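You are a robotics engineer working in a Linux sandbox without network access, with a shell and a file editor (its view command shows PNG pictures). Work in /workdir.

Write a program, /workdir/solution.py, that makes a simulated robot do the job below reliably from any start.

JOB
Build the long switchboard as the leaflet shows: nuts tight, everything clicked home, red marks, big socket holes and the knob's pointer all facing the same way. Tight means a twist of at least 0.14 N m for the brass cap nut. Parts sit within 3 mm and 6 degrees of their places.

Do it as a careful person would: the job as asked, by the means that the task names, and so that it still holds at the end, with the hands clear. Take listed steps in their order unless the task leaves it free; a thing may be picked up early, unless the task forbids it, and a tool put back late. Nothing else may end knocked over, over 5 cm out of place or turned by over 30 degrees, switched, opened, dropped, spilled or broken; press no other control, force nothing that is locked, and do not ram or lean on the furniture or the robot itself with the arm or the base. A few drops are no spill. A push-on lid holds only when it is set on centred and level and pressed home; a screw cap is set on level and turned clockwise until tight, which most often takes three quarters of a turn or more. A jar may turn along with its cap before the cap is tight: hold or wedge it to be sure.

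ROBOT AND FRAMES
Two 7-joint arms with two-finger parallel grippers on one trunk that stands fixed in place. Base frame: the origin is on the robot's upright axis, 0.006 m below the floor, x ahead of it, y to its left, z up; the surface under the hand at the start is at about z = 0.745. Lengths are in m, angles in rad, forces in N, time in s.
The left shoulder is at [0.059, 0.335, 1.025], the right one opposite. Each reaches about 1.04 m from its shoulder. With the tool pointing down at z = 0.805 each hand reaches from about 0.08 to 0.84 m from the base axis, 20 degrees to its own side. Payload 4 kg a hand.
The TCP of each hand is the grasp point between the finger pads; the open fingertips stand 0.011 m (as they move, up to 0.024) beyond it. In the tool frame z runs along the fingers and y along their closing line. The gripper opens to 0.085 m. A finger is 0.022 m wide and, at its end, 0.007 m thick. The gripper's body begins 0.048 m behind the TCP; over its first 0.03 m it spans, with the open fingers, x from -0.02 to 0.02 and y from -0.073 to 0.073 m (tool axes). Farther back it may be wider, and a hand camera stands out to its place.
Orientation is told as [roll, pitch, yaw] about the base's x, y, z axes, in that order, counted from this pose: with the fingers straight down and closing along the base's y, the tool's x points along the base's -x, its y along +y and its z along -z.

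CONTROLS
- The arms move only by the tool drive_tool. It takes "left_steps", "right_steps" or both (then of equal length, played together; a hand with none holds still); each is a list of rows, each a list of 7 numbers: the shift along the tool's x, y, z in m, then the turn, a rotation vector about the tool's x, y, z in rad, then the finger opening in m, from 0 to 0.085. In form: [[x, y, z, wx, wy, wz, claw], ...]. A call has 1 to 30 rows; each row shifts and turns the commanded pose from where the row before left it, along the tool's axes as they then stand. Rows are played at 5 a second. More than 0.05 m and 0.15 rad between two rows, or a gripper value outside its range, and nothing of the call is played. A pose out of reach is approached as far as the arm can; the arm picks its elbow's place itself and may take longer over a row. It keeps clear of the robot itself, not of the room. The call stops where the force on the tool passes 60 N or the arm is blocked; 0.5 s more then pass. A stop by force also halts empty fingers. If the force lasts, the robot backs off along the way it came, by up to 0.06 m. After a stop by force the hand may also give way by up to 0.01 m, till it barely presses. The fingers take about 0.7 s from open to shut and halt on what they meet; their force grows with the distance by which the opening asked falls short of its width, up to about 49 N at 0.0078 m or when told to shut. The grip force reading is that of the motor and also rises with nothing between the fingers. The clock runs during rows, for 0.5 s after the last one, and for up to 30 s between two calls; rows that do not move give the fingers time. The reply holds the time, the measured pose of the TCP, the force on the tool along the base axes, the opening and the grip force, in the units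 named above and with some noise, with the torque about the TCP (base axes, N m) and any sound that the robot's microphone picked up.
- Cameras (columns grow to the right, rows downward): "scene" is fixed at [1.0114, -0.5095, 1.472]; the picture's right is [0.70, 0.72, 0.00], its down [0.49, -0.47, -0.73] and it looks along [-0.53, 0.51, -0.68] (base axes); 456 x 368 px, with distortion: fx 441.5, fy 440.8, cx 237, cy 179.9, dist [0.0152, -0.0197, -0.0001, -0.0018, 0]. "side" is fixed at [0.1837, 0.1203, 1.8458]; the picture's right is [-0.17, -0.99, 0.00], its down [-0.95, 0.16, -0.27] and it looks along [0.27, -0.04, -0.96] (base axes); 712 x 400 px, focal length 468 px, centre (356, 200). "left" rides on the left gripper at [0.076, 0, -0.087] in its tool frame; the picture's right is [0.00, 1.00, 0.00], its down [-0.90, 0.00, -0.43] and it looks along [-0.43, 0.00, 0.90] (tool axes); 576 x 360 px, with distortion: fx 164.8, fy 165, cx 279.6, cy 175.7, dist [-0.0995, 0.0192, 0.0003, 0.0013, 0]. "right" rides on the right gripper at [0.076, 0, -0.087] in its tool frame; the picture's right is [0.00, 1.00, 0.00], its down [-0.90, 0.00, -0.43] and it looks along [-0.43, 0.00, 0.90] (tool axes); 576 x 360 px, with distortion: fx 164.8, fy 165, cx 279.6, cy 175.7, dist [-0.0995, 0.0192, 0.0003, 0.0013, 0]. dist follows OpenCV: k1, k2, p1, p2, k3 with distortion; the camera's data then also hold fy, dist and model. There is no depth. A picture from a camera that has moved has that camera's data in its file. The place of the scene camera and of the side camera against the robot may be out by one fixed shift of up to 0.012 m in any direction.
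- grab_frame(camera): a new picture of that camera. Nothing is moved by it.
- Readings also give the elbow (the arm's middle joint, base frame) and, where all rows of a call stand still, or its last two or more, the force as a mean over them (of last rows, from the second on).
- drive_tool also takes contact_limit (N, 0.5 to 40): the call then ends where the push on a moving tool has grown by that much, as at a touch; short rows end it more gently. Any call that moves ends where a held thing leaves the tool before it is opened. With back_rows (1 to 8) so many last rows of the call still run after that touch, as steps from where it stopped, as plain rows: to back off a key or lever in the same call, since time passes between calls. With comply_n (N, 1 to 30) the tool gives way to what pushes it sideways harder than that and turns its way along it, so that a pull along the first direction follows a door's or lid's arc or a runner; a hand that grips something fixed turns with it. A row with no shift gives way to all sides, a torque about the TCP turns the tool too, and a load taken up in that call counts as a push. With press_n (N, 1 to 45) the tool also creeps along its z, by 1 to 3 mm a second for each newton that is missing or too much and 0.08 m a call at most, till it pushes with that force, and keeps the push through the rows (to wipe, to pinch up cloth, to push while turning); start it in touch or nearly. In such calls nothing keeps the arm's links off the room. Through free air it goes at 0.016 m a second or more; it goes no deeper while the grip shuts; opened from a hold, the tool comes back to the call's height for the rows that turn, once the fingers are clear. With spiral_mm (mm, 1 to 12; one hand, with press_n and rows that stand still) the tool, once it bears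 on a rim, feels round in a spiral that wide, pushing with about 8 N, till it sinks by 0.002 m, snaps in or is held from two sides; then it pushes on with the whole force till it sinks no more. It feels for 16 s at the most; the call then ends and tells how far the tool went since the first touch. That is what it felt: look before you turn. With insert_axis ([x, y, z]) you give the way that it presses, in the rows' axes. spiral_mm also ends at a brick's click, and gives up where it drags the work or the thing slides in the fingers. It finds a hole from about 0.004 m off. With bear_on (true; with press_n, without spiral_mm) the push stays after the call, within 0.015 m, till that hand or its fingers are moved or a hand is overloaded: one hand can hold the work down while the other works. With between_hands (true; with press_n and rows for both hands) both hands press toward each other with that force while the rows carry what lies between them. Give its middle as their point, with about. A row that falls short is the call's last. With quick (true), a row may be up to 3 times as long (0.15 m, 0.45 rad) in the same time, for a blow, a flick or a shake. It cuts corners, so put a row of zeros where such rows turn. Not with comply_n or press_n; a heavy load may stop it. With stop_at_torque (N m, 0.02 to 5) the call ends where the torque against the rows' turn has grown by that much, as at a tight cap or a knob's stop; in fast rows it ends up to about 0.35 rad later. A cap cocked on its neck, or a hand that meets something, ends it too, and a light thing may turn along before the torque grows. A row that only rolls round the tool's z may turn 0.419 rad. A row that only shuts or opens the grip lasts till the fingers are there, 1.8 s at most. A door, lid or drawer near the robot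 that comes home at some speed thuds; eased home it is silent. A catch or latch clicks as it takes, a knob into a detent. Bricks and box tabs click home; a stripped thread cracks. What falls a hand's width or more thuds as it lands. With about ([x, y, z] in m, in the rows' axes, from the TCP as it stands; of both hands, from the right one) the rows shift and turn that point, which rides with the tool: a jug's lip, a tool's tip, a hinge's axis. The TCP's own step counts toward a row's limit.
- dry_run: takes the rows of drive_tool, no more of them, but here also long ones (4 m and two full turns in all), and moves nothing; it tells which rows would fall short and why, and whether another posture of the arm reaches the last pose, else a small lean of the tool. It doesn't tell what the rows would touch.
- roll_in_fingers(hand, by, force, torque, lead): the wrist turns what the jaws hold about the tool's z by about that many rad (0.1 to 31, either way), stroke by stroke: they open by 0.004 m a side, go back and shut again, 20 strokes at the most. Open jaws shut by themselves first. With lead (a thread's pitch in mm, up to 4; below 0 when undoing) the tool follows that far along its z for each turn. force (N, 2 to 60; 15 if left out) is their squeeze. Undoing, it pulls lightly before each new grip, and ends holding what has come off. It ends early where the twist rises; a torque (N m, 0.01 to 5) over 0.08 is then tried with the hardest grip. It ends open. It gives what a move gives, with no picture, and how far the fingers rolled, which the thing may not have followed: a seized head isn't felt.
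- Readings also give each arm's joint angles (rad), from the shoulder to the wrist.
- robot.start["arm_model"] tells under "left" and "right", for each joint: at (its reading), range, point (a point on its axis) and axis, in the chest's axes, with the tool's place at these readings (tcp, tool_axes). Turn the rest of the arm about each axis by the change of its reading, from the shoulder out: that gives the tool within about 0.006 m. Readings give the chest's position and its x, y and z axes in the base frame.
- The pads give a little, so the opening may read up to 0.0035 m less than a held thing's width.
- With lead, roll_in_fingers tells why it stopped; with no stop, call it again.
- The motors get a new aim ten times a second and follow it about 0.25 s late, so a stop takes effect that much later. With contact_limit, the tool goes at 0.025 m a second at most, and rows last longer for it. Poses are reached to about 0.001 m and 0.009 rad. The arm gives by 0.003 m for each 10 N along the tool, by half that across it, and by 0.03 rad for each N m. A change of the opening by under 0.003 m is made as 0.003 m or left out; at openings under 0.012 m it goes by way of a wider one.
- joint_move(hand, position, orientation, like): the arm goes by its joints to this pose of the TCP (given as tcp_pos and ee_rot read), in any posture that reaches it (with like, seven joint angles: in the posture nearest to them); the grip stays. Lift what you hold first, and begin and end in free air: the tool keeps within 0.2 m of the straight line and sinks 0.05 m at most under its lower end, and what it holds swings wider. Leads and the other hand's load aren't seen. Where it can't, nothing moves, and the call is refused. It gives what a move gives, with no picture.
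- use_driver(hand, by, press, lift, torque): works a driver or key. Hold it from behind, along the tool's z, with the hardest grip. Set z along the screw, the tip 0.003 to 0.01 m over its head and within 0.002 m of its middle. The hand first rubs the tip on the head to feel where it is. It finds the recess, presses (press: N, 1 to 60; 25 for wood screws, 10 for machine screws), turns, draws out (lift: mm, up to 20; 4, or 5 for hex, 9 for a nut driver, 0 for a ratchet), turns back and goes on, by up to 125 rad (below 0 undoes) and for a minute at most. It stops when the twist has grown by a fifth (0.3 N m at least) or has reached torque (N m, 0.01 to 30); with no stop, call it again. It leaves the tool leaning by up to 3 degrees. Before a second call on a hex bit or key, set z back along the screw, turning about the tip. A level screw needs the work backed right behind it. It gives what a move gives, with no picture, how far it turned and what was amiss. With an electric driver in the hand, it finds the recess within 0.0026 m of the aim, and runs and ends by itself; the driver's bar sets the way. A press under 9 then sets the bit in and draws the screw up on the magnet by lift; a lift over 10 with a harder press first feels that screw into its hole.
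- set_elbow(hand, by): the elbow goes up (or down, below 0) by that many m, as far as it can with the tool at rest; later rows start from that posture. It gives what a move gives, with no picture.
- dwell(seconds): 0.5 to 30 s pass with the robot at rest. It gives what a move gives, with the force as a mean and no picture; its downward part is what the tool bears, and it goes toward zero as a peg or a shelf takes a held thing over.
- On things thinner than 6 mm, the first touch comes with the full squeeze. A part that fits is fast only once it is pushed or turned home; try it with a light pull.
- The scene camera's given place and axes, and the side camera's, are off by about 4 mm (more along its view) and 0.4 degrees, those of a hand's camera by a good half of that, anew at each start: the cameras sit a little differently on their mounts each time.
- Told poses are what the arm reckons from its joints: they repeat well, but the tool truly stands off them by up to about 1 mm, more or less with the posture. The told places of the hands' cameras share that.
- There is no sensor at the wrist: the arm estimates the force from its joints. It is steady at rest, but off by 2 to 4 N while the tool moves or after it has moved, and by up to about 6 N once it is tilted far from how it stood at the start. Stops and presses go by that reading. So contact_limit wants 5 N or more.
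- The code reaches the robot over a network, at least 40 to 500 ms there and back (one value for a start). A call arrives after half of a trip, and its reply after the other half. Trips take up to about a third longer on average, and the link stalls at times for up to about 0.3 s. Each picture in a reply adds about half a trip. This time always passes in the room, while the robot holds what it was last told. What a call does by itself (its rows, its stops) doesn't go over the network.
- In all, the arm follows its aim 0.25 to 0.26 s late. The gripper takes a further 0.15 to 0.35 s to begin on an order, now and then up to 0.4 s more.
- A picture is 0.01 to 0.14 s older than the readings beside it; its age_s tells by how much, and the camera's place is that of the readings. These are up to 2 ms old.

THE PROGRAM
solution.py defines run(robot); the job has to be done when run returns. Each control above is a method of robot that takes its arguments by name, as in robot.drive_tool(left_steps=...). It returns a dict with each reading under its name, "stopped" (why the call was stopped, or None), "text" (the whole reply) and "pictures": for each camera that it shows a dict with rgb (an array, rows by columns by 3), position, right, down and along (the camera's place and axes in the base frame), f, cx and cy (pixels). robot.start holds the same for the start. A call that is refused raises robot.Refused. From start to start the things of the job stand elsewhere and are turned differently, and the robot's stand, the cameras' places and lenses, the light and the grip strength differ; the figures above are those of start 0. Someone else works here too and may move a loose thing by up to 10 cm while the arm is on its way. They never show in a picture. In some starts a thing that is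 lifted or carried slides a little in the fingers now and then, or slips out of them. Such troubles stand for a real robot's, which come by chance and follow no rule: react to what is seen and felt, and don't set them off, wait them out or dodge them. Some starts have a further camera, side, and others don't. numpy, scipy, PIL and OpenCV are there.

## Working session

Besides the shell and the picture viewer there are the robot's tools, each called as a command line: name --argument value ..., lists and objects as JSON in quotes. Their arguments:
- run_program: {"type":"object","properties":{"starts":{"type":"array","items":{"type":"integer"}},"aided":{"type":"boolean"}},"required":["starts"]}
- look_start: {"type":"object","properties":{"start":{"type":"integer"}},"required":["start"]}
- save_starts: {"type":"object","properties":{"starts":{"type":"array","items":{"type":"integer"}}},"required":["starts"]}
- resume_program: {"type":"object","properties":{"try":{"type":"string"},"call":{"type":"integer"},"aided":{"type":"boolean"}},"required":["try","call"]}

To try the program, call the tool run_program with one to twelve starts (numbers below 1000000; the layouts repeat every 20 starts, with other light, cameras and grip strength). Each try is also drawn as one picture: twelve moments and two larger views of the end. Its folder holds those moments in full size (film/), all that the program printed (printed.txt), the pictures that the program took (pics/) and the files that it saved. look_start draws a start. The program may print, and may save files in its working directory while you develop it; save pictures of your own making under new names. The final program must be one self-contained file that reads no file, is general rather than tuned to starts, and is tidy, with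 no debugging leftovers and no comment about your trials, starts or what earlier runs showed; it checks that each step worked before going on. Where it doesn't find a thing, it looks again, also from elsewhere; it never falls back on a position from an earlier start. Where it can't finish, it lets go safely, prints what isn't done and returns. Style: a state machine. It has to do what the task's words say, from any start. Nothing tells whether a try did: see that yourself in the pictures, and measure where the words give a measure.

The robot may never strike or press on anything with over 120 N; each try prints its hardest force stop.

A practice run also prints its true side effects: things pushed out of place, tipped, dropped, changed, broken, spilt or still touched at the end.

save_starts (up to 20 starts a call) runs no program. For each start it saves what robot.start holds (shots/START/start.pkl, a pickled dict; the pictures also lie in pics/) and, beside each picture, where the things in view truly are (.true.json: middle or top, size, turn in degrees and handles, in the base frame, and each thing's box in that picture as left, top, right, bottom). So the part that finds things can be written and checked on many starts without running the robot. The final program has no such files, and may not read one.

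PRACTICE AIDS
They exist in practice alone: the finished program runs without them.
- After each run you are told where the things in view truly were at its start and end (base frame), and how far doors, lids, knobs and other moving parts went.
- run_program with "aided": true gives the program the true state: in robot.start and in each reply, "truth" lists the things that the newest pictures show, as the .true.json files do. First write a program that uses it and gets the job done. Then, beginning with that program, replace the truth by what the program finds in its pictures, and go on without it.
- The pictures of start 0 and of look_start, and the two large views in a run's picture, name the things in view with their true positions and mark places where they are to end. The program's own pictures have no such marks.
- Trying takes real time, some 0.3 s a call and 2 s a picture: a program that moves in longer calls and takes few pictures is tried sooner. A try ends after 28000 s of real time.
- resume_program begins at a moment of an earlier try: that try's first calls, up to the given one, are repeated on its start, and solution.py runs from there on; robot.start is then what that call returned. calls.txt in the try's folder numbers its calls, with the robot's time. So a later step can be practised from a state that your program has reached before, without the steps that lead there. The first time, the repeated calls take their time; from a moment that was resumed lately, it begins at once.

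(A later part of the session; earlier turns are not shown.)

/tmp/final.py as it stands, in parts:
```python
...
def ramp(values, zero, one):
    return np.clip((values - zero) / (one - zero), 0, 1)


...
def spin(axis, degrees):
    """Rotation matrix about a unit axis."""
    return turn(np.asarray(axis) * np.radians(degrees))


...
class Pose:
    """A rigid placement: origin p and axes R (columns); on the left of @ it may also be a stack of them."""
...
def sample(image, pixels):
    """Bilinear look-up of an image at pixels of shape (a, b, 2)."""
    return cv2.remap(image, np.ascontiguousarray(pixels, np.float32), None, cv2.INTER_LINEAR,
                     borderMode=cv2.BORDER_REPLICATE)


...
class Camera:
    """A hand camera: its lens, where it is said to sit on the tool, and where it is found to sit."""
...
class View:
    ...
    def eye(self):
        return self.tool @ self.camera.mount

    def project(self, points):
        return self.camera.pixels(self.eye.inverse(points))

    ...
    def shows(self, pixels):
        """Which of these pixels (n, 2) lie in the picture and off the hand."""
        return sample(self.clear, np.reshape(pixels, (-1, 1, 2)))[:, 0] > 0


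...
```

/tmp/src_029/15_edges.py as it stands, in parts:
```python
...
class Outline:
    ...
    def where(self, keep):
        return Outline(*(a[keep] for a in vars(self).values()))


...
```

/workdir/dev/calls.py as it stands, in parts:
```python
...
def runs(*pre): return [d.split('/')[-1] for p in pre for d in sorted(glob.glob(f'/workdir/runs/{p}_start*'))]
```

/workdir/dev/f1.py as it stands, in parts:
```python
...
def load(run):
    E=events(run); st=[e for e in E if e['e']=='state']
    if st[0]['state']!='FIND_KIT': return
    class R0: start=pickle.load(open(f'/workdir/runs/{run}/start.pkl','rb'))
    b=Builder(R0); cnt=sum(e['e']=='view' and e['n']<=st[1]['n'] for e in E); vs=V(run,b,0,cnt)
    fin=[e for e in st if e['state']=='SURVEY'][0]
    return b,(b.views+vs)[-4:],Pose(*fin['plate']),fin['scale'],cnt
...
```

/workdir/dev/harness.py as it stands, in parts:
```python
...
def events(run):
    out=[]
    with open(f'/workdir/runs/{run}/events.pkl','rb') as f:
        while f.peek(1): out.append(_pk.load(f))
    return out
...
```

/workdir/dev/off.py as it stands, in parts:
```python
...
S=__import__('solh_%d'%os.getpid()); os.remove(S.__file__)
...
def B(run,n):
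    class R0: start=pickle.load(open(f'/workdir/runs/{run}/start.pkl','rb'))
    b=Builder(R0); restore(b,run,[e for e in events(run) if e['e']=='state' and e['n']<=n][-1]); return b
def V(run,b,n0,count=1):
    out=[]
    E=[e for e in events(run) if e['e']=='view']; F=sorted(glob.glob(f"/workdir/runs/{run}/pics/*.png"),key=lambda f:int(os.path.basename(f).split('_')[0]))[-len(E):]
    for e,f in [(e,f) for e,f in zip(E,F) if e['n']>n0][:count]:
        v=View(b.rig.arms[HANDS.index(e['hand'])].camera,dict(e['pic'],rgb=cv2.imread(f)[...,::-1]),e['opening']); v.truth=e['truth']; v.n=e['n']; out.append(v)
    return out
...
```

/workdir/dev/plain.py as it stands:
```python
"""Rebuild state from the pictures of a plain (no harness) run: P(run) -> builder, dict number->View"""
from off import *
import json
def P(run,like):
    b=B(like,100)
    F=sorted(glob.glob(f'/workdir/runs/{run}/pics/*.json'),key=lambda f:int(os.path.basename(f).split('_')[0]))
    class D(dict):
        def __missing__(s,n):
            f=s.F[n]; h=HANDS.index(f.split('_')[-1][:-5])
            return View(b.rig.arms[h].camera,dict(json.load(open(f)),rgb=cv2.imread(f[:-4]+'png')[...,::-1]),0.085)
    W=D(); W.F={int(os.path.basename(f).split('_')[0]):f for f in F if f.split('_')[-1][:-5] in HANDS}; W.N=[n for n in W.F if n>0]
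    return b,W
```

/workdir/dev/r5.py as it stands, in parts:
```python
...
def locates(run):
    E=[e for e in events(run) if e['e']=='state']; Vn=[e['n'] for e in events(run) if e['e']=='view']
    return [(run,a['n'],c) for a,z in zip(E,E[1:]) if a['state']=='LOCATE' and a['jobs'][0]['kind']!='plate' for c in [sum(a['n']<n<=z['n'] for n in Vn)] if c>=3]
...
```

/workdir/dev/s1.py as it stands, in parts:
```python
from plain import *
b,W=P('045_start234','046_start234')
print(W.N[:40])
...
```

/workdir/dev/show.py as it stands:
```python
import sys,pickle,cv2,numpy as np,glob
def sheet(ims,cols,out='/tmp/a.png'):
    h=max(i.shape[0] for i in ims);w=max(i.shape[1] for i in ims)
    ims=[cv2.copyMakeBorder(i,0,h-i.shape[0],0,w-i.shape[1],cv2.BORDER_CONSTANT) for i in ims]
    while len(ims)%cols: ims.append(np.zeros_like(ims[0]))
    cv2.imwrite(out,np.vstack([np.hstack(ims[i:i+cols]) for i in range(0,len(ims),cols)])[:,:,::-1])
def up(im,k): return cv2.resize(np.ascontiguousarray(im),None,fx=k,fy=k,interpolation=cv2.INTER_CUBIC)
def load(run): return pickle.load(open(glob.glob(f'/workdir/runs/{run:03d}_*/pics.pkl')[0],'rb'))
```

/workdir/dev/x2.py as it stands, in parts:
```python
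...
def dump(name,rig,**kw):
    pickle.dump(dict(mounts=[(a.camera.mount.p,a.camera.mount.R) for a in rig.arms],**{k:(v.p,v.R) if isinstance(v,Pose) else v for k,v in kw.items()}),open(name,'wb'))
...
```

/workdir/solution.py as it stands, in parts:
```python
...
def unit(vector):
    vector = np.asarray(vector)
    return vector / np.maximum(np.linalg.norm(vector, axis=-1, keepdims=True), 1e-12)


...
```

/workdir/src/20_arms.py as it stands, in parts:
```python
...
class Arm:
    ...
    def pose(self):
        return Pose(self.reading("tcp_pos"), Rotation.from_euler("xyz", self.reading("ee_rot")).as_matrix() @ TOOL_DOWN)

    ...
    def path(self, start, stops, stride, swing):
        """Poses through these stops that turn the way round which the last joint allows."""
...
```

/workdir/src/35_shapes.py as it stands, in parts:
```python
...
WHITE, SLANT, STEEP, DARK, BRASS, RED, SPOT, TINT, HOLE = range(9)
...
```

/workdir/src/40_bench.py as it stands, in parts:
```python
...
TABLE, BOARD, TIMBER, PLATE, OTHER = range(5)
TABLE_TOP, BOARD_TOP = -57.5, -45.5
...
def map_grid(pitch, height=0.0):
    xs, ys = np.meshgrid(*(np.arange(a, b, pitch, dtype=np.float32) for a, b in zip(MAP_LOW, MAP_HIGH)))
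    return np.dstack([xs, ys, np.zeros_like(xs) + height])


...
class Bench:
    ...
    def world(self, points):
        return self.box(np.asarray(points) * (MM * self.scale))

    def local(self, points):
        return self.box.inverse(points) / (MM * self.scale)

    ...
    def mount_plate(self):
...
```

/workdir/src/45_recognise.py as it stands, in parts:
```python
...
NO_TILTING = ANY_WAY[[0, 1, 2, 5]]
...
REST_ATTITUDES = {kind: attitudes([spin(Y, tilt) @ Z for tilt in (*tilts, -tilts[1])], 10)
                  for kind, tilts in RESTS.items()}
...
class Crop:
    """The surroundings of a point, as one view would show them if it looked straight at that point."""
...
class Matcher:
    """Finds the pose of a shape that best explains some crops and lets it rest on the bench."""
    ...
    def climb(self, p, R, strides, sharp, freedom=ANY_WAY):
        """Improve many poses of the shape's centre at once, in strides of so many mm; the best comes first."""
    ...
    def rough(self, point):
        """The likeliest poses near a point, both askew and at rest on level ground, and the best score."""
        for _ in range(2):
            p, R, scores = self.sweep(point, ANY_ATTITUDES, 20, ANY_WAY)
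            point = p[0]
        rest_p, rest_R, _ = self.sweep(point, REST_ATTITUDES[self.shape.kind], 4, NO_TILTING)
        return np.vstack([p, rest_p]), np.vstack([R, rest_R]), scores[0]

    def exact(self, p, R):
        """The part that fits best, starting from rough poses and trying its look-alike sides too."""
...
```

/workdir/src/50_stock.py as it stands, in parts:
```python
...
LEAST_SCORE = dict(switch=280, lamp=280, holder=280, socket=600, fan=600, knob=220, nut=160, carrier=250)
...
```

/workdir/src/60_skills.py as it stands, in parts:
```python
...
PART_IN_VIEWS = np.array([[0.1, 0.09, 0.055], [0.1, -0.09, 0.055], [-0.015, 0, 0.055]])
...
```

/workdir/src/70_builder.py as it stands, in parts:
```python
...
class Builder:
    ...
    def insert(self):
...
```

View /tmp/a.png

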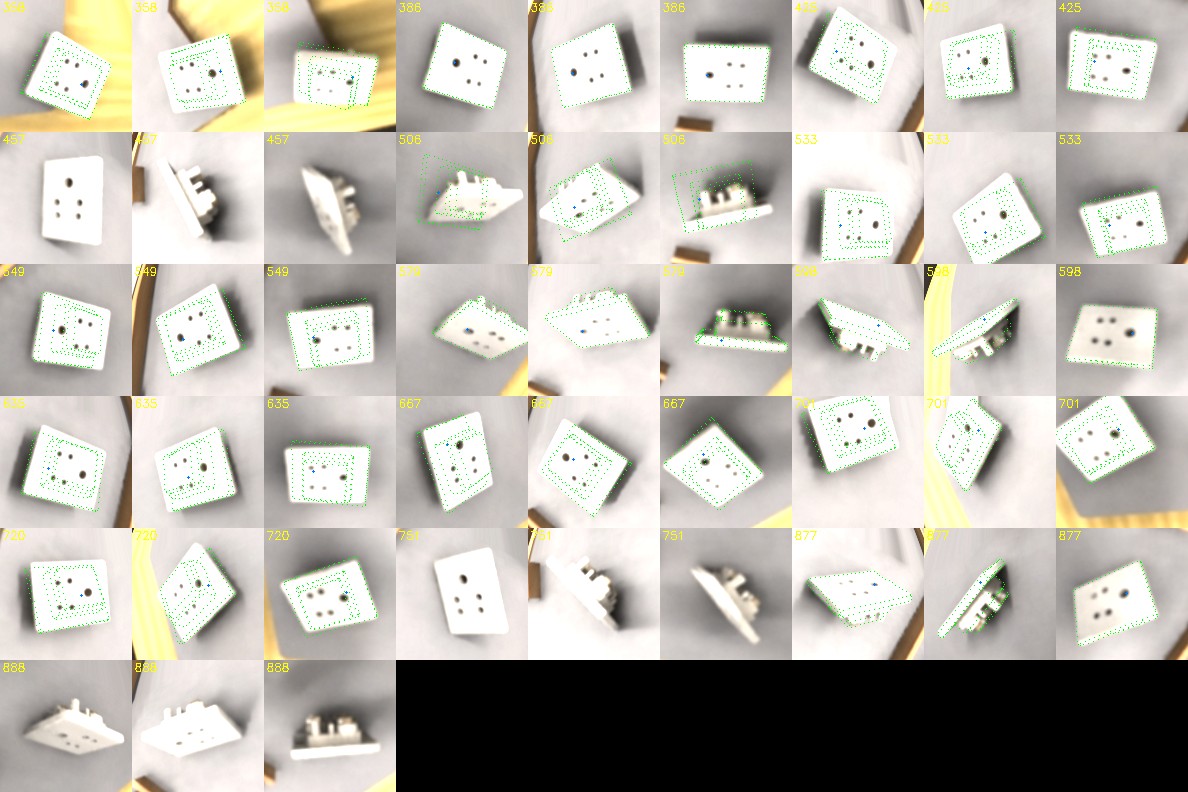

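```bash
cd /workdir && cat dev/r5.py dev/r7.py; sed -n '/^class Samples/,/^class Shape/p' src/35_shapes.py; grep -n "tones(" src/*.py | cut -c1-150; ls runs | cut -d_ -f1 | uniq -c | awk '{printf "%s:%s ",$2,$1}'; ls runs/*/events.pkl | wc -l; df -h . | tail -1
```

```text
"""Re-run every LOCATE of some runs offline and compare with the truth. usage: r5.py out.pkl run..."""
import sys; sys.path.insert(0,'/workdir/dev')
from off import *
from multiprocessing import Pool
def locates(run):
    E=[e for e in events(run) if e['e']=='state']; Vn=[e['n'] for e in events(run) if e['e']=='view']
    return [(run,a['n'],c) for a,z in zip(E,E[1:]) if a['state']=='LOCATE' and a['jobs'][0]['kind']!='plate' for c in [sum(a['n']<n<=z['n'] for n in Vn)] if c>=3]
def truth_near(v,p):
    T=[t for t in v.truth or [] if t['name'] in S._NAMES and 'plate' not in t['name']]
    return min(T,key=lambda t:np.linalg.norm(t['centre']-p))
def err(part,t):
    c=part.shape.corners; c=part.pose((c.min(0)+c.max(0))/2); sym=SYMMETRY.get(part.kind,360 if t['tilt']<100 else 180)
    yaw=(np.degrees(np.arctan2(part.pose.R[1,0],part.pose.R[0,0]))-t['yaw']+sym/2)%sym-sym/2
    return (c-t['centre'])*1e3,yaw*(part.kind!='nut'),part.pose.tilt-t['tilt']
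def case(run,n,count=3):
    b=B(run,n); views=V(run,b,n,count); return b,views,b.plan.part
def one(a):
    b,views,part=case(*a); t=truth_near(views[-1],part.centre)
    if np.linalg.norm(t['centre']-part.centre)>.03 or np.linalg.norm(np.subtract(truth_near(views[0],part.centre)['centre'],t['centre']))>.002: return None
    b.stock.forget(part); t0=time.process_time(); got=b.stock.read(views,part.centre,b.stock.loose+b.stock.fitted); kind=S._NAMES[t['name']]
    f=b.stock.finds[-1]; p=f.get(kind)
    return dict(run=a[0],n=a[1],count=a[2],kind=kind,tilt=t['tilt'],score=p and p.score,err=p and err(p,t),rival=max([(q.score,k) for k,q in f.items() if k!=kind],default=(0,'')),cpu=time.process_time()-t0,margin=p and getattr(p,'margin',0))
def bad(r): return r['score'] is None or np.linalg.norm(r['err'][0][:2])>2.5 or abs(r['err'][0][2])>3.5 or abs(r['err'][1])>(3 if r['tilt']<20 else 8)and not 85<r['tilt']<95 or abs(r['err'][2])>7 or r['rival'][0]>r['score']
if __name__=='__main__':
    jobs=[j for pat in sys.argv[2:] for run in sorted(glob.glob(f'/workdir/runs/{pat}_start*')) for j in locates(os.path.basename(run))]
    if len(sys.argv)==2: jobs=[(r['run'],r['n'],3) for i,r in enumerate(pickle.load(open('/tmp/r5a.pkl','rb'))) if bad(r) or r['tilt']>5 and r['kind']!='carrier' or i%12==0]
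    R=[r for r in Pool(2).map(one,jobs,4) if r]; pickle.dump(R,open(sys.argv[1],'wb'))
    print(len(R),'cases, cpu %.1f'%np.mean([r['cpu'] for r in R]),'bad',sum(map(bad,R)))
    for r in filter(bad,R): print(r['run'][1:3]+r['run'][9:].rjust(3),r['n'],r['kind'],'t%d'%r['tilt'],r['score'] and '%.0f %s y%.0f t%.0f'%(r['score'],*r['err']),'%.0f %s'%r['rival'])
import sys; sys.path.insert(0,'/workdir/dev')
from r5 import *
def true_starts(shape,t):
    Rs=[]
    for az in range(0,360,15):
        R=spin(spin(Z,az)@X,t['tilt']); Rs.append(spin(Z,t['yaw']-np.degrees(np.arctan2(R[1,0],R[0,0])))@R)
    R=np.array(Rs); c=(shape.corners.min(0)+shape.corners.max(0))/2
    return np.array(t['centre'])+R@(shape.centre-c),R
def f(r):
    b,views,part=case(r['run'],r['n']); t=truth_near(views[-1],part.centre); b.stock.forget(part); known=b.stock.loose+b.stock.fitted
    crops=[Crop(b.bench,v,part.centre,[q for q in known if np.linalg.norm(q.centre-part.centre)<.09]) for v in best_views(b.bench,views,part.centre,4)]
    m=Matcher(b.bench,crops,b.stock.shapes[r['kind']]); p,R,sc=m.climb(*true_starts(m.shape,t),(1,.7,.5,.5,.3),True); q=m.part(p[0],R[0],sc[0])
    return '%s %d %s t%d found %.0f rival %.0f true %.0f %s y%.0f t%.0f  crops %d off %s'%(r['run'][1:3]+r['run'][9:].rjust(3),r['n'],r['kind'],r['tilt'],r['score'] or 0,r['rival'][0],sc[0],*err(q,t),len(crops),(part.centre-q.centre)*1e3)
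if __name__=='__main__': print('\n'.join(Pool(2).map(f,[r for r in pickle.load(open(sys.argv[1],'rb')) if bad(r)])))
class Samples:
    """Points on a shape's faces and edges, with the weight that each has along each line of sight."""

    def __init__(self, solids, marks, pitch, centre, size):
        def exposed(rows):
            return np.array([~np.any([solid.hides(rows[:, :3], line) for solid in solids], 0) for line in SIGHT_LINES])

        skin = np.vstack([solid.skin(pitch) for solid in solids])
        skin[(skin[:, 6] == WHITE) & (skin[:, 5] < -0.5), 6] = SLANT
        skin = np.vstack([skin] + [[x, y, z, 0, 0, 2 * up, paint, weight] for paint, x, y, z, up, weight in marks])
        weights = exposed(skin) * (SIGHT_LINES @ skin[:, 3:6].T > 0) * skin[:, 7]
        skin, self.areas = skin[weights.any(0)], np.float32(weights[:, weights.any(0)])
        self.points, self.normals = np.float32((skin[:, :3] - centre) * size).T, np.float32(skin[:, 3:6]).T
        self.paints, self.dither = np.float32(skin[:, 6]), np.float32(np.arange(len(skin)) * 0.618 % 1)

        edges = np.vstack([solid.edges(1.3 * pitch) for solid in solids])
        first, second = edges[:, 3:6], edges[:, 6:9]
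        faces_in_view = (SIGHT_LINES @ first.T > 0).astype(int) + (SIGHT_LINES @ second.T > 0)
        sharp = np.sum(first * second, 1) < 0.5
        weights = exposed(edges) * ((faces_in_view == 1) + 0.5 * (faces_in_view == 2) * sharp) * edges[:, 9]
        edges, self.lengths = edges[weights.any(0)], np.float32(weights[:, weights.any(0)])
        self.edge_points = np.float32((edges[:, :3] - centre) * size).T
        self.tangents = np.float32(unit(np.cross(edges[:, 3:6], edges[:, 6:9]))).T

    def looks(self, ups):
        """The paint that each point shows for each of these upward directions."""
        dimming = np.clip(2.1 - 1.75 * ups @ self.normals + self.dither / 2, WHITE, STEEP)
        return np.maximum(self.paints, np.floor(dimming))


class Shape:
src/10_camera.py:42:    def tones(self, rgb):
src/40_bench.py:88:            total = total + weight * sum(view.camera.tones(sample(view.rgb, pixels))[1:])
src/40_bench.py:149:            light, yellow, red = view.camera.tones(view.rgb)
src/45_recognise.py:42:        light, yellow, red = view.camera.tones(self.rgb)
src/45_recognise.py:210:            first = view.camera.tones(rgb)[2][:, 16:-16].mean(0).argmax()
src/45_recognise.py:221:    redness = np.mean([view.camera.tones(sample(view.rgb, view.project(spokes)))[2] for view in views], (0, 2))
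002:1 003:1 004:1 005:1 006:2 007:12 008:2 009:1 010:1 011:1 012:1 013:1 014:1 015:1 016:1 017:4 018:1 019:3 020:10 021:1 022:3 023:12 024:1 025:12 026:6 027:5 028:8 029:1 030:8 031:12 033:1 034:1 035:5 036:5 037:12 038:8 040:1 041:5 042:10 043:10 044:1 045:10 046:2 91
/dev/vda        252G  8.1G   74G  10% /
```

```bash
cd /workdir && cat > dev/s2.py <<'E'
import sys; sys.path.insert(0,'/workdir/dev')
from r5 import *
import json
# per camera: level of white socket top vs. board, from truth
rows=[]
for run in sorted(glob.glob('/workdir/runs/0[24]*/events.pkl')):
    run=run.split('/')[-2]
    if run[:3] not in('020','023','025','041','046'): continue
    L=locates(run)
    if not L: continue
    b=B(run,L[0][1]); vs=V(run,b,0,40); acc={0:[],1:[]}
    for v in vs:
        for t in v.truth or []:
            if t['name']=='clip-in socket' and t['tilt']<3:
                P=Pose(np.array(t['centre'])+Z*.0104*b.scale,spin(Z,t['yaw'])); pts=P(np.array([[.015,.02,0],[-.015,.02,0],[.016,-.02,0],[-.016,-.02,0]]))
                px=v.project(pts)
                if v.shows(px).all() and np.linalg.norm(v.eye.p-P.p)<.3:
                    spots=map_grid(6,BOARD_TOP)[b.bench.surface[::6,::6]==BOARD]; spots=b.bench.world(spots[np.abs(spots[:,0])>212]); spots=spots[np.linalg.norm(spots-P.p,axis=1)<.12]
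                    q=v.project(spots); q=q[v.shows(q)]
                    if len(q)>50: acc[int(v.camera is b.rig.arms[1].camera)].append([np.median(sample(v.rgb,q[:,None])[:,0,1]),np.median(sample(v.rgb,px[:,None])[:,0,1]),v.rgb[...,1].max(),np.mean(v.rgb)])
    for h in (0,1):
        if acc[h]: rows.append((b.rig.arms[h].camera.grey[1],run,h,np.array(acc[h])))
pickle.dump(rows,open('/tmp/s2.pkl','wb'))
for g,run,h,a in sorted(rows,key=lambda r:r[0])[::2]+sorted(rows,key=lambda r:r[0])[-3:]: print(int(g),run[10-1:],h,np.median(a,0).round(),'light %.2f'%np.median(np.log((a[:,1]+8)/(a[:,0]+8))),end=' | ')
E
python dev/s2.py
```

```text
79 55 1 [ 82. 180. 212.  77.] light 0.71 | 91 19 1 [100. 216. 227.  87.] light 0.74 | 93 4 1 [ 98. 172. 222.  75.] light 0.64 | 93 32 1 [100. 184. 228.  85.] light 0.53 | 95 9 0 [ 98. 202. 255.  96.] light 0.68 | 97 36 1 [ 99. 228. 252.  95.] light 0.79 | 98 59 1 [103. 205. 223.  84.] light 0.63 | 100 128 1 [100. 216. 232.  88.] light 0.73 | 101 53 1 [ 96. 202. 216.  87.] light 0.62 | 102 7 1 [ 98. 207. 222.  91.] light 0.68 | 105 188 1 [110. 233. 246.  99.] light 0.74 | 107 37 1 [119. 226. 255. 104.] light 0.65 | 109 13 1 [108. 239. 255. 105.] light 0.74 | 110 231 1 [121. 225. 255.  97.] light 0.62 | 115 57 1 [118. 218. 255.  96.] light 0.61 | 117 5 1 [113. 238. 255. 106.] light 0.69 | 122 34 1 [132. 250. 255. 115.] light 0.60 | 124 110 1 [119. 243. 251. 100.] light 0.62 | 133 108 1 [136. 252. 255. 113.] light 0.58 | 136 54 1 [140. 240. 255. 117.] light 0.53 | 142 26 1 [143. 245. 255. 106.] light 0.52 | 138 41 1 [140. 250. 255. 114.] light 0.56 | 142 26 1 [143. 245. 255. 106.] light 0.52 | 178 234 1 [181. 254. 255. 147.] light 0.32 | 
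```

```bash
cd /workdir && cat > dev/s3.py <<'E'
from plain import *
b,W=P('045_start234','046_start234')
b.bench.mount_plate(); b.bench.box=b.bench.box@Pose([.0006,-.0015,0])
ims=[]
for last in (358,425,635,457,506,888):
    i=W.N.index(last); vs=[W[n] for n in W.N[i-2:i+1]]
    c=np.mean([v.tool(o) for v,o in zip(vs,PART_IN_VIEWS)],0); c[2]=0.758
    crops=[Crop(b.bench,v,c) for v in vs]; m=Matcher(b.bench,crops,b.stock.shapes['socket'])
    R=REST_ATTITUDES['socket'].reshape(-1,3,3)
    p,R,s=m.climb(c+Z*.003,R,(3,3,2,1.5,1,1,.5),True,NO_TILTING)
    q=m.exact(*m.rough(c)[:2])
    print(last,b.bench.local(p[0]).round(),round(Pose(R=R[0]).tilt),round(s[0]),'found',round(q.pose.tilt),round(q.score))
    for cr in crops:
        ims+=[cr.rgb]+[cv2.cvtColor(np.uint8(np.clip(127+127*cr.paints[k*144:][:144],0,255)),cv2.COLOR_GRAY2RGB) for k in (WHITE,STEEP)]
sheet(ims,9)
E
python dev/s3.py; python - <<'E'
import glob,cv2,numpy as np,os
o={}
for r in sorted(glob.glob('/workdir/runs/0*_start*')):
    s=r.split('start')[-1]
    for h in('left','right'):
        F=sorted(glob.glob(r+'/pics/*_%s.png'%h),key=lambda f:int(os.path.basename(f).split('_')[0]))
        F=[f for f in F if 55<int(os.path.basename(f).split('_')[0])<95][:8]
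        if len(F)>5 and int(r.split('/')[-1][:3])>=19 and (s,h) not in o: o[s,h]=np.mean([cv2.imread(f)[:200,:,1].mean() for f in F])
v=sorted(o.items(),key=lambda x:x[1]); print(len(v),[(k,round(x)) for k,x in v[:6]+v[-10:]],np.percentile(list(o.values()),[10,50,90]))
E
```

```text
358 [ 422. -154.  -32.] 0 1527 found 165 1515
425 [ 297. -104.  -32.] 0 1469 found 159 1504
635 [306. -94. -32.] 0 1693 found 165 1608
457 [301. -94. -26.] 65 567 found 65 574
506 [300. -94. -25.] 65 680 found 163 686
888 [301. -91. -25.] 65 547 found 167 559
222 [(('207', 'right'), 71), (('11', 'left'), 74), (('55', 'right'), 77), (('2', 'left'), 78), (('67', 'right'), 81), (('82', 'right'), 82), (('217', 'left'), 130), (('0', 'left'), 131), (('28', 'left'), 132), (('23', 'left'), 133), (('87', 'left'), 134), (('41', 'left'), 139), (('86', 'left'), 140), (('202', 'left'), 142), (('48', 'left'), 165), (('234', 'right'), 166)] [ 90.66394857 107.01097656 125.56651812]
```

View /tmp/a.png

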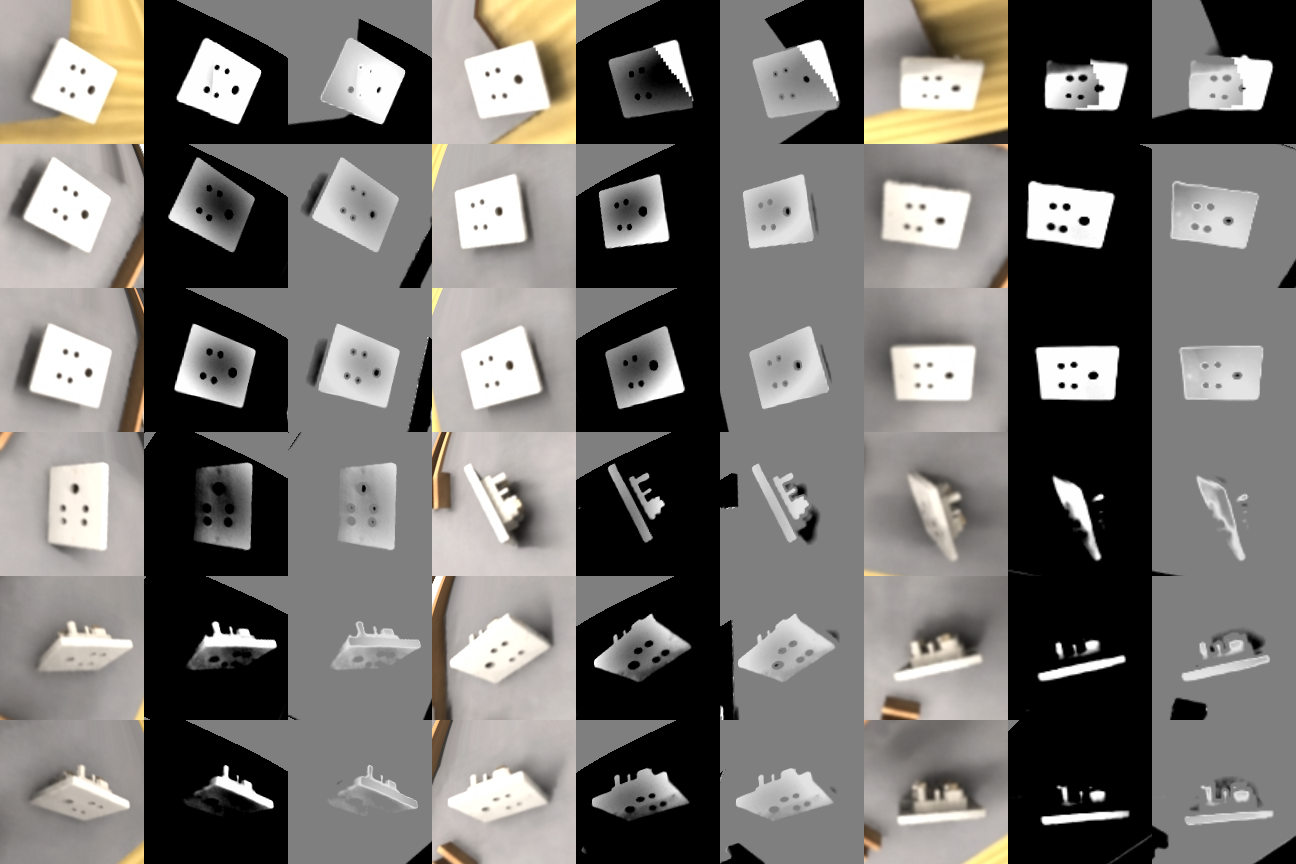

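```bash
cd /workdir
cat > dev/s4.py <<'E'
from r5 import *
for run in ('046_start234','025_start48','025_start55','025_start41'):
    b=B(run,locates(run)[0][1]); vs=V(run,b,0,32)
    g=b.bench.world(map_grid(3,b.bench.height[::3,::3])); M=[]
    for a in b.rig.arms:
        st=[]
        for v in vs:
            if v.camera is a.camera:
                px=v.project(g); ok=(sample(v.clear,px)>0)&(unit(v.eye.p-g)[...,2]>.5); st.append(np.where(ok[...,None],sample(v.rgb,px),np.nan))
        M.append(np.nanmedian(st,0))
    ok=np.isfinite(M[0]+M[1]).all(2); q=[2,10,25,50,75,90,97,99.5]
    print(run,[a.camera.grey[1] for a in b.rig.arms]); A,C=[np.percentile(m[ok][:,:2],q) for m in M]; print(A,C,(C/A*100).round())
E
python dev/s4.py 2>/dev/null
```

```text
046_start234 [np.float32(119.0), np.float32(178.0)]
[ 26.   51.   86.  133.  180.5 221.5 245.  254.5] [ 38.   73.5 121.  178.  239.  255.  255.  255. ] [146. 144. 141. 134. 132. 115. 104. 100.]
025_start48 [np.float32(151.0), np.float32(110.0)]
[ 60.5  77.  111.5 153.  208.  235.  253.  255. ] [ 42.  56.  78. 113. 151. 171. 189. 231.] [69. 73. 70. 74. 73. 73. 75. 91.]
025_start55 [np.float32(88.0), np.float32(79.0)]
[ 34.5  56.   76.  100.  123.5 166.  185.5 220. ] [ 33.   50.   63.5  85.  107.  134.5 155.  182. ] [96. 89. 84. 85. 87. 81. 84. 83.]
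025_start41 [np.float32(133.0), np.float32(138.0)]
[ 31.   59.   94.5 139.  182.  211.  236.5 254. ] [ 32.   52.   89.  132.  173.  202.  229.5 247. ] [103.  88.  94.  95.  95.  96.  97.  97.]
```

```bash
cd /workdir && cmp solution.py /tmp/solution_v4.py && cat src/*.py | cmp - solution.py && cat dev/ed.py dev/r11.py; ls /tmp/*.pkl; sed -n 1,114p src/15_edges.py
```

```text
def rep(f,*pairs):
    f=__import__('glob').glob(f'/workdir/src/{f}*')[0] if '/' not in f else '/workdir/'+f
    s=open(f).read()
    for a,b in zip(pairs[::2],pairs[1::2]):
        if isinstance(a,tuple):
            assert s.count(a[0])==1,(f,a[0],s.count(a[0])); i=s.index(a[0]); j=len(s) if a[1] is None else s.index(a[1],i+1); s=s[:i]+b+s[j:]
        else:
            assert s.count(a)==1,(f,a,s.count(a)); s=s.replace(a,b)
    open(f,'w').write(s)
"""first survey of runs, offline, against truth: python dev/r11.py 020 023 (or full run names)"""
import sys; sys.path.insert(0,'/workdir/dev')
from off import *
from calls import runs
from multiprocessing import Pool
def one(run):
    E=[e for e in events(run) if e['e']=='state' and e['state']=='SURVEY' and e['surveys']==0]
    if not E: return run+' none'
    n=E[0]['n']; b=B(run,n); vs=V(run,b,n,18); t0=time.process_time()
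    b.bench.balance(vs); b.bench.chart_surroundings(vs); b.stock.update(vs)
    T={}
    for v in vs:
        for t in v.truth or []:
            if t['name'] in S._NAMES and 'plate' not in t['name']: T[tuple(np.round(t['centre'][:2],2)),t['name']]=t
    L=b.stock.loose; o=[]
    for t in T.values():
        d=[np.linalg.norm(p.centre-t['centre']) for p in L]; p=L[np.argmin(d)]
        if min(d)>0.012 or p.kind!=S._NAMES[t['name']] or abs(p.pose.tilt-t['tilt'])>25: o.append('%s t%d@%s->%s t%d d%.0f'%(S._NAMES[t['name']],t['tilt'],b.bench.local(np.array(t['centre']))[:2].round(),p.kind,p.pose.tilt,min(d)*1e3))
    extra=[max(f.values(),key=lambda p:p.score-LEAST_SCORE[p.kind]) for f in b.stock.finds if f and not any(p in L for p in f.values())]
    return '%s miss%d reads%d %.0fs nuts %s extra %s %s'%(run,b.stock.missing,len(b.stock.finds),time.process_time()-t0,[int(p.score) for p in L if p.kind=='nut'],[(p.kind,int(p.score),*b.bench.local(p.centre)[:2].astype(int).tolist()) for p in extra],o)
if __name__=='__main__':
    with Pool(2,maxtasksperchild=2) as P:
        for s in P.imap(one,[r for a in sys.argv[1:] for r in ([a] if '_' in a else runs(a))]): print(s,flush=True)
/tmp/align.pkl
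/tmp/knobs.pkl
/tmp/q5.pkl
/tmp/r5a.pkl
/tmp/r5b.pkl
/tmp/s2.pkl
/tmp/st0.pkl
/tmp/st1.pkl
/tmp/st10.pkl
/tmp/st12.pkl
/tmp/st13.pkl
/tmp/st14.pkl
/tmp/st3.pkl
/tmp/st5.pkl
/tmp/st6.pkl
/tmp/st7.pkl
/tmp/st8.pkl
/tmp/st9.pkl
# ---------------------------------------------------------------------------
# Fitting known outlines to pictures
# ---------------------------------------------------------------------------

BLUE = np.array([-0.6, -0.1, 0.9], np.float32)
ORANGE = np.array([0.9, 0.1, -0.5], np.float32)
LEAST_CONTRAST = 6.0


@dataclass
class Outline:
    """Points along the edges of a flat face, across which one colour mix falls off."""
    points: np.ndarray
    outward: np.ndarray
    facing: np.ndarray
    wall: np.ndarray

    def __add__(self, other):
        return Outline(*(np.concatenate([a, b]) for a, b in zip(vars(self).values(), vars(other).values())))


def level_outline(points, outward, wall, hole):
    """Outline of an upward face (mm); wall is how far the face's side drops at the edge."""
    count = len(points)
    return Outline(np.array(points) * MM, np.array(outward) * (-1.0 if hole else 1.0),
                   np.tile(Z, (count, 1)), np.full(count, wall * MM))


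def rectangle_outline(centre, size, wall=0.0, hole=False, corner=1.5, pitch=2.0):
    points, outward = [], []
    for out, along, across, length in ((X, Y, *size), (Y, X, *size[::-1])):
        end = length / 2 - corner
        for t in np.linspace(-end, end, int(2 * end / pitch) + 2):
            for side in (out, -out):
                points.append(centre + side * across / 2 + along * t)
                outward.append(side)
    return level_outline(points, outward, wall, hole)


def ring(count):
    angles = np.arange(count) * 2 * np.pi / count
    return np.column_stack([np.cos(angles), np.sin(angles), np.zeros(count)])


def circle_outline(centre, diameter, wall=0.0, hole=False):
    outward = ring(max(12, int(2 * diameter)))
    return level_outline(centre + outward * diameter / 2, outward, wall, hole)


@dataclass
class Sight:
    """An outline in one view; place maps the unknowns to its (maybe scaled) pose in the camera's frame."""
    view: View
    outline: Outline
    colour: np.ndarray
    place: callable

    def match(self, unknowns, reach):
        """Model points, the pixels where their edge is found, the edge normals, and how many were sought."""
        pose, outline, camera = self.place(unknowns), self.outline, self.view.camera
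        points, outward, facing = pose(outline.points), outline.outward @ pose.R.T, outline.facing @ pose.R.T
        pixels = camera.pixels(points)
        along = unit(camera.pixels(points + np.cross(facing, outward) * 1e-4) - pixels)
        normal = along[:, ::-1] * [1, -1]
        normal *= np.sign(np.sum(normal * (camera.pixels(points + outward * 1e-4) - pixels), 1))[:, None]
        wall = np.sum(normal * (camera.pixels(points - facing * outline.wall[:, None]) - pixels), 1)
        blurred_with_wall = (wall > 0.5) & (wall < 2.5) & (reach < 3)
        keep = (self.view.shows(pixels) & (np.sum(unit(points) * facing, 1) < -0.35)
                & (unit(points)[:, 2] > 0.55) & ~blurred_with_wall)
        pixels, normal = pixels[keep], normal[keep]
        if not keep.any():
            return outline.points[keep], pixels, normal, 0
        steps = np.arange(-reach - 1, reach + 1.01, 0.5)
        profile = sample(self.view.rgb, pixels[:, None] + normal[:, None] * steps[:, None]) @ self.colour
        fall = (profile[:, :-3] - profile[:, 3:]) / 1.5
        middle = (steps[:-3] + steps[3:]) / 2
        best = np.argmax(fall[:, 1:-1] / (1 + 0.5 * (middle[1:-1] / reach) ** 2), 1) + 1
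        before, peak, after = (fall[np.arange(len(best)), best + i] for i in (-1, 0, 1))
        offset = middle[best] + 0.25 * (after - before) / np.maximum(2 * peak - before - after, 1e-6)
        found = (peak > LEAST_CONTRAST) & (peak >= before) & (peak >= after)
        return (outline.points[keep][found], (pixels + normal * offset[:, None])[found], normal[found],
                int(keep.sum()))


@dataclass
class Fit:
    unknowns: np.ndarray
    matched: int
    share: float


def fit_outlines(sights, spread, reaches=(4, 4, 2, 1.5, 1.5)):
    """Robust least squares of the edge distances; spread is the prior deviation of each unknown."""
    spread = np.array(spread, float)
    scaled = np.zeros(len(spread))
    for reach in reaches:
        matches = [sight.match(scaled * spread, reach) for sight in sights]

        def distances(values):
            return np.concatenate([
                np.sum((sight.view.camera.pixels(sight.place(values * spread)(points)) - found) * normal, 1)
                for sight, (points, found, normal, _) in zip(sights, matches)])

        miss = distances(scaled)
        slope = np.column_stack([(distances(scaled + 0.01 * e) - miss) / 0.01 for e in np.eye(len(spread))])
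        step = np.zeros(len(spread))
        for width in reach * np.array([1, 0.5, 0.3, 0.2]):
            weighted = slope.T / (1 + ((miss + slope @ step) / width) ** 2) / 0.5 ** 2
            step = -np.linalg.solve(weighted @ slope + np.eye(len(spread)), weighted @ miss + scaled)
        scaled += step
    matched = int(np.sum(np.abs(miss + slope @ step) < 0.6))
    return Fit(scaled * spread, matched, matched / max(1, sum(match[3] for match in matches)))
```

```bash
cd /workdir && cat > dev/g1.py <<'E'
"""g1.py GREY VARIANT [l|s]: imitate another exposure on stored LOCATE cases / surveys"""
import r5,r11,off
from r5 import *
G=float(sys.argv[1]); VAR=sys.argv[2]
def tones(self,rgb):
    t=np.log((rgb+np.float32(8))/(self.grey+8)); h=np.log(263/(self.grey+8))
    k=int(VAR[1])
    if VAR[0]=='c': t=t+np.maximum(.62-h,0)*ramp(t,0,h)**k
    red,green,blue=np.moveaxis(t,-1,0); y,r=(red+green)/2-blue-.04,red-green
    if VAR[0] in 'gn':
        near=ramp(green,0,h[1])**k; green=green+max(.62-h[1],0)*near
        if VAR[0]=='n': f=ramp(np.float32(np.min(rgb,-1)),250,230); y,r=y*f,r*f
    return green,y,r
if VAR!='src': S.Camera.tones=tones
V0=off.V
def V2(run,b,n,count=1):
    vs=V0(run,b,n,count); E=[e for e in events(run) if e['e']=='state'][-1]
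    for a,g in zip(b.rig.arms,E['greys']):
        k=G/g[1] if G else 1; a.camera.grey=np.float32(np.minimum(g*k,255))
        for v in vs:
            if v.camera is a.camera: v.rgb=np.uint8(np.clip(v.rgb*np.float32(k)+.5,0,255))
    return vs
r5.V=r11.V=V2
if __name__=='__main__':
  if sys.argv[3]=='l':
    A=pickle.load(open('/tmp/r5a.pkl','rb')); jobs=[(r['run'],r['n'],3) for r in A][::max(1,len(A)//130)]
    R=[r for r in Pool(2).map(r5.one,jobs,4) if r]
    print(G,VAR,len(R),'bad',sum(map(bad,R)),{k:int(np.median([r['score'] or 0 for r in R if r['kind']==k])) for k in LEAST_SCORE})
    print('  ',' | '.join('%s t%d '%(r['kind'],r['tilt'])+('%.0f/%.0f d%.0f y%.0f t%.0f'%(r['score'],r['rival'][0],np.linalg.norm(r['err'][0]),*r['err'][1:]) if r['score'] else 'none') for r in filter(bad,R))[:700])
  else:
    with Pool(2,maxtasksperchild=2) as P:
        for s in P.imap(r11.one,[r for a in sys.argv[4:] for r in ([a] if '_' in a else r11.runs(a))]): print(s[:260],flush=True)
E
time (for a in "0 src" "180 src" "180 g3"; do python dev/g1.py $a l; done)
```

```text
0.0 src 150 bad 2 {'switch': 1414, 'lamp': 1383, 'holder': 1562, 'socket': 2716, 'fan': 2603, 'knob': 801, 'nut': 437, 'carrier': 796}
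   switch t70 607/515 d2 y-4 t-14 | switch t70 1052/771 d1 y-179 t0
180.0 src 150 bad 45 {'switch': 954, 'lamp': 1135, 'holder': 1056, 'socket': 1755, 'fan': 1250, 'knob': 768, 'nut': 413, 'carrier': 820}
   fan t0 1383/1746 d2 y0 t0 | socket t0 1611/818 d15 y0 t180 | switch t0 873/893 d2 y0 t0 | fan t0 1117/1753 d1 y1 t0 | switch t0 1011/1095 d13 y-180 t171 | fan t0 1927/2054 d1 y-0 t0 | socket t0 1939/1454 d16 y0 t180 | switch t70 581/540 d2 y-3 t-14 | switch t0 740/842 d2 y-0 t0 | socket t0 1178/643 d8 y-0 t156 | switch t3 1031/1048 d1 y-0 t-3 | fan t0 1999/2062 d0 y-0 t0 | nut t0 436/889 d0 y-0 t0 | socket t0 2140/1889 d14 y-0 t176 | switch t0 1170/1193 d2 y0 t0 | switch t10 795/871 d14 y0 t170 | switch t70 292/338 d1 y-1 t0 | switch t70 464/522 d2 y-2 t0 | switch t70 616/632 d1 y0 t0 | switch t0 583/602 d8 y-1 t161 | knob t0 752/853 d1 y-0 t0 | socket t3 1755/1077 d16 y0 t177 | switch t0 76
180.0 g3 150 bad 6 {'switch': 1382, 'lamp': 1392, 'holder': 1514, 'socket': 2734, 'fan': 2542, 'knob': 758, 'nut': 416, 'carrier': 835}
   nut t90 278/314 d2 y-0 t0 | switch t70 604/494 d2 y-4 t-14 | holder t79 837/868 d1 y-2 t101 | holder t79 758/823 d7 y1 t76 | nut t0 443/889 d0 y-0 t0 | knob t0 758/765 d1 y-0 t0
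real	6m55.412s
user	13m26.118s
sys	0m3.876s
```

```bash
cd /workdir && (for a in "180 n3" "180 c3" "180 n6" "180 n2"; do python dev/g1.py $a l; done > /tmp/g1.txt 2>&1 &) ; python - <<'E'
import sys; sys.path.insert(0,'dev')
from show import *
import os
F=sorted(glob.glob('runs/045_start231/pics/*_left.png'),key=lambda f:int(os.path.basename(f).split('_')[0]))
F=[f for f in F if int(os.path.basename(f).split('_')[0])>100]
print([os.path.basename(f) for f in F[:8]])
ims=[cv2.imread(f)[...,::-1] for f in F[:6]]
sheet(ims,2)
E
sed -n 80,100p runs/045_start231/calls.txt | tr '\n' ';'; sed -n '/^class Shape/,$p' src/35_shapes.py; grep -n "plate" src/35_shapes.py
```

```text
['114_left.png', '121_left.png', '123_left.png', '126_left.png', '128_left.png', '132_left.png', '135_left.png', '137_left.png']
80 133.9 s drive_tool;81 134.1 s grab_frame;82 134.8 s dry_run;83 136.2 s drive_tool;84 139.9 s drive_tool;85 141.1 s drive_tool;86 144.1 s drive_tool;87 145.3 s drive_tool;88 147.6 s drive_tool;89 149.1 s drive_tool;90 150.5 s drive_tool;91 151.7 s drive_tool;92 152.9 s drive_tool;93 153.1 s grab_frame;94 155.1 s drive_tool;95 156.6 s drive_tool;96 158.9 s drive_tool;97 160.1 s drive_tool;98 163.8 s drive_tool;99 164.1 s grab_frame;100 166.4 s drive_tool;class Shape:
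    """A kind of part at the kit's scale."""

    def __init__(self, kind, scale):
        self.kind, self.solids, self.size = kind, SOLIDS[kind], scale * MM
        skin = np.vstack([solid.skin(1.5) for solid in self.solids])
        self.cloud = skin[:, :3] * self.size
        self.centre = np.average(self.cloud, 0, skin[:, 7])
        self.corners = np.vstack([solid.corners for solid in self.solids]) * self.size

    @cached_property
    def coarse(self):
        return Samples(self.solids, [], 7, self.centre / self.size, self.size)

    @cached_property
    def fine(self):
        return Samples(self.solids, MARKS.get(self.kind, []), 3, self.centre / self.size, self.size)

    @cached_property
    def handles(self):
        """Every pair of opposite faces that the fingers can span; the first solid's ends serve for fitting."""
        if self.kind == "plate":
            return [Handle(self, solids, Y, True) for solids in (self.solids, self.solids[:1], self.solids[1:2])]
        any_side = self.kind in (*ROUND, "carrier")
        handles = [Handle(self, [solid], normal, index == 0 and (any_side or normal[0] == 0))
                   for index, solid in enumerate(self.solids[:1 if self.kind in ROUND else 2])
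                   for normal in solid.normals[:len(solid.polygon) // 2]]
        handles.append(Handle(self, self.solids, Z, False))
        return [handle for handle in handles if handle.width < WIDE_OPEN]


79:def plate_around(x, width, length):
80:    """The plate with one cut-out: the two bars that bound it, then the two ends."""
89:    plate=plate_around(SLOTS[4][1], *CUTOUT_SIZE["socket"]),
171:        if self.kind == "plate":
```

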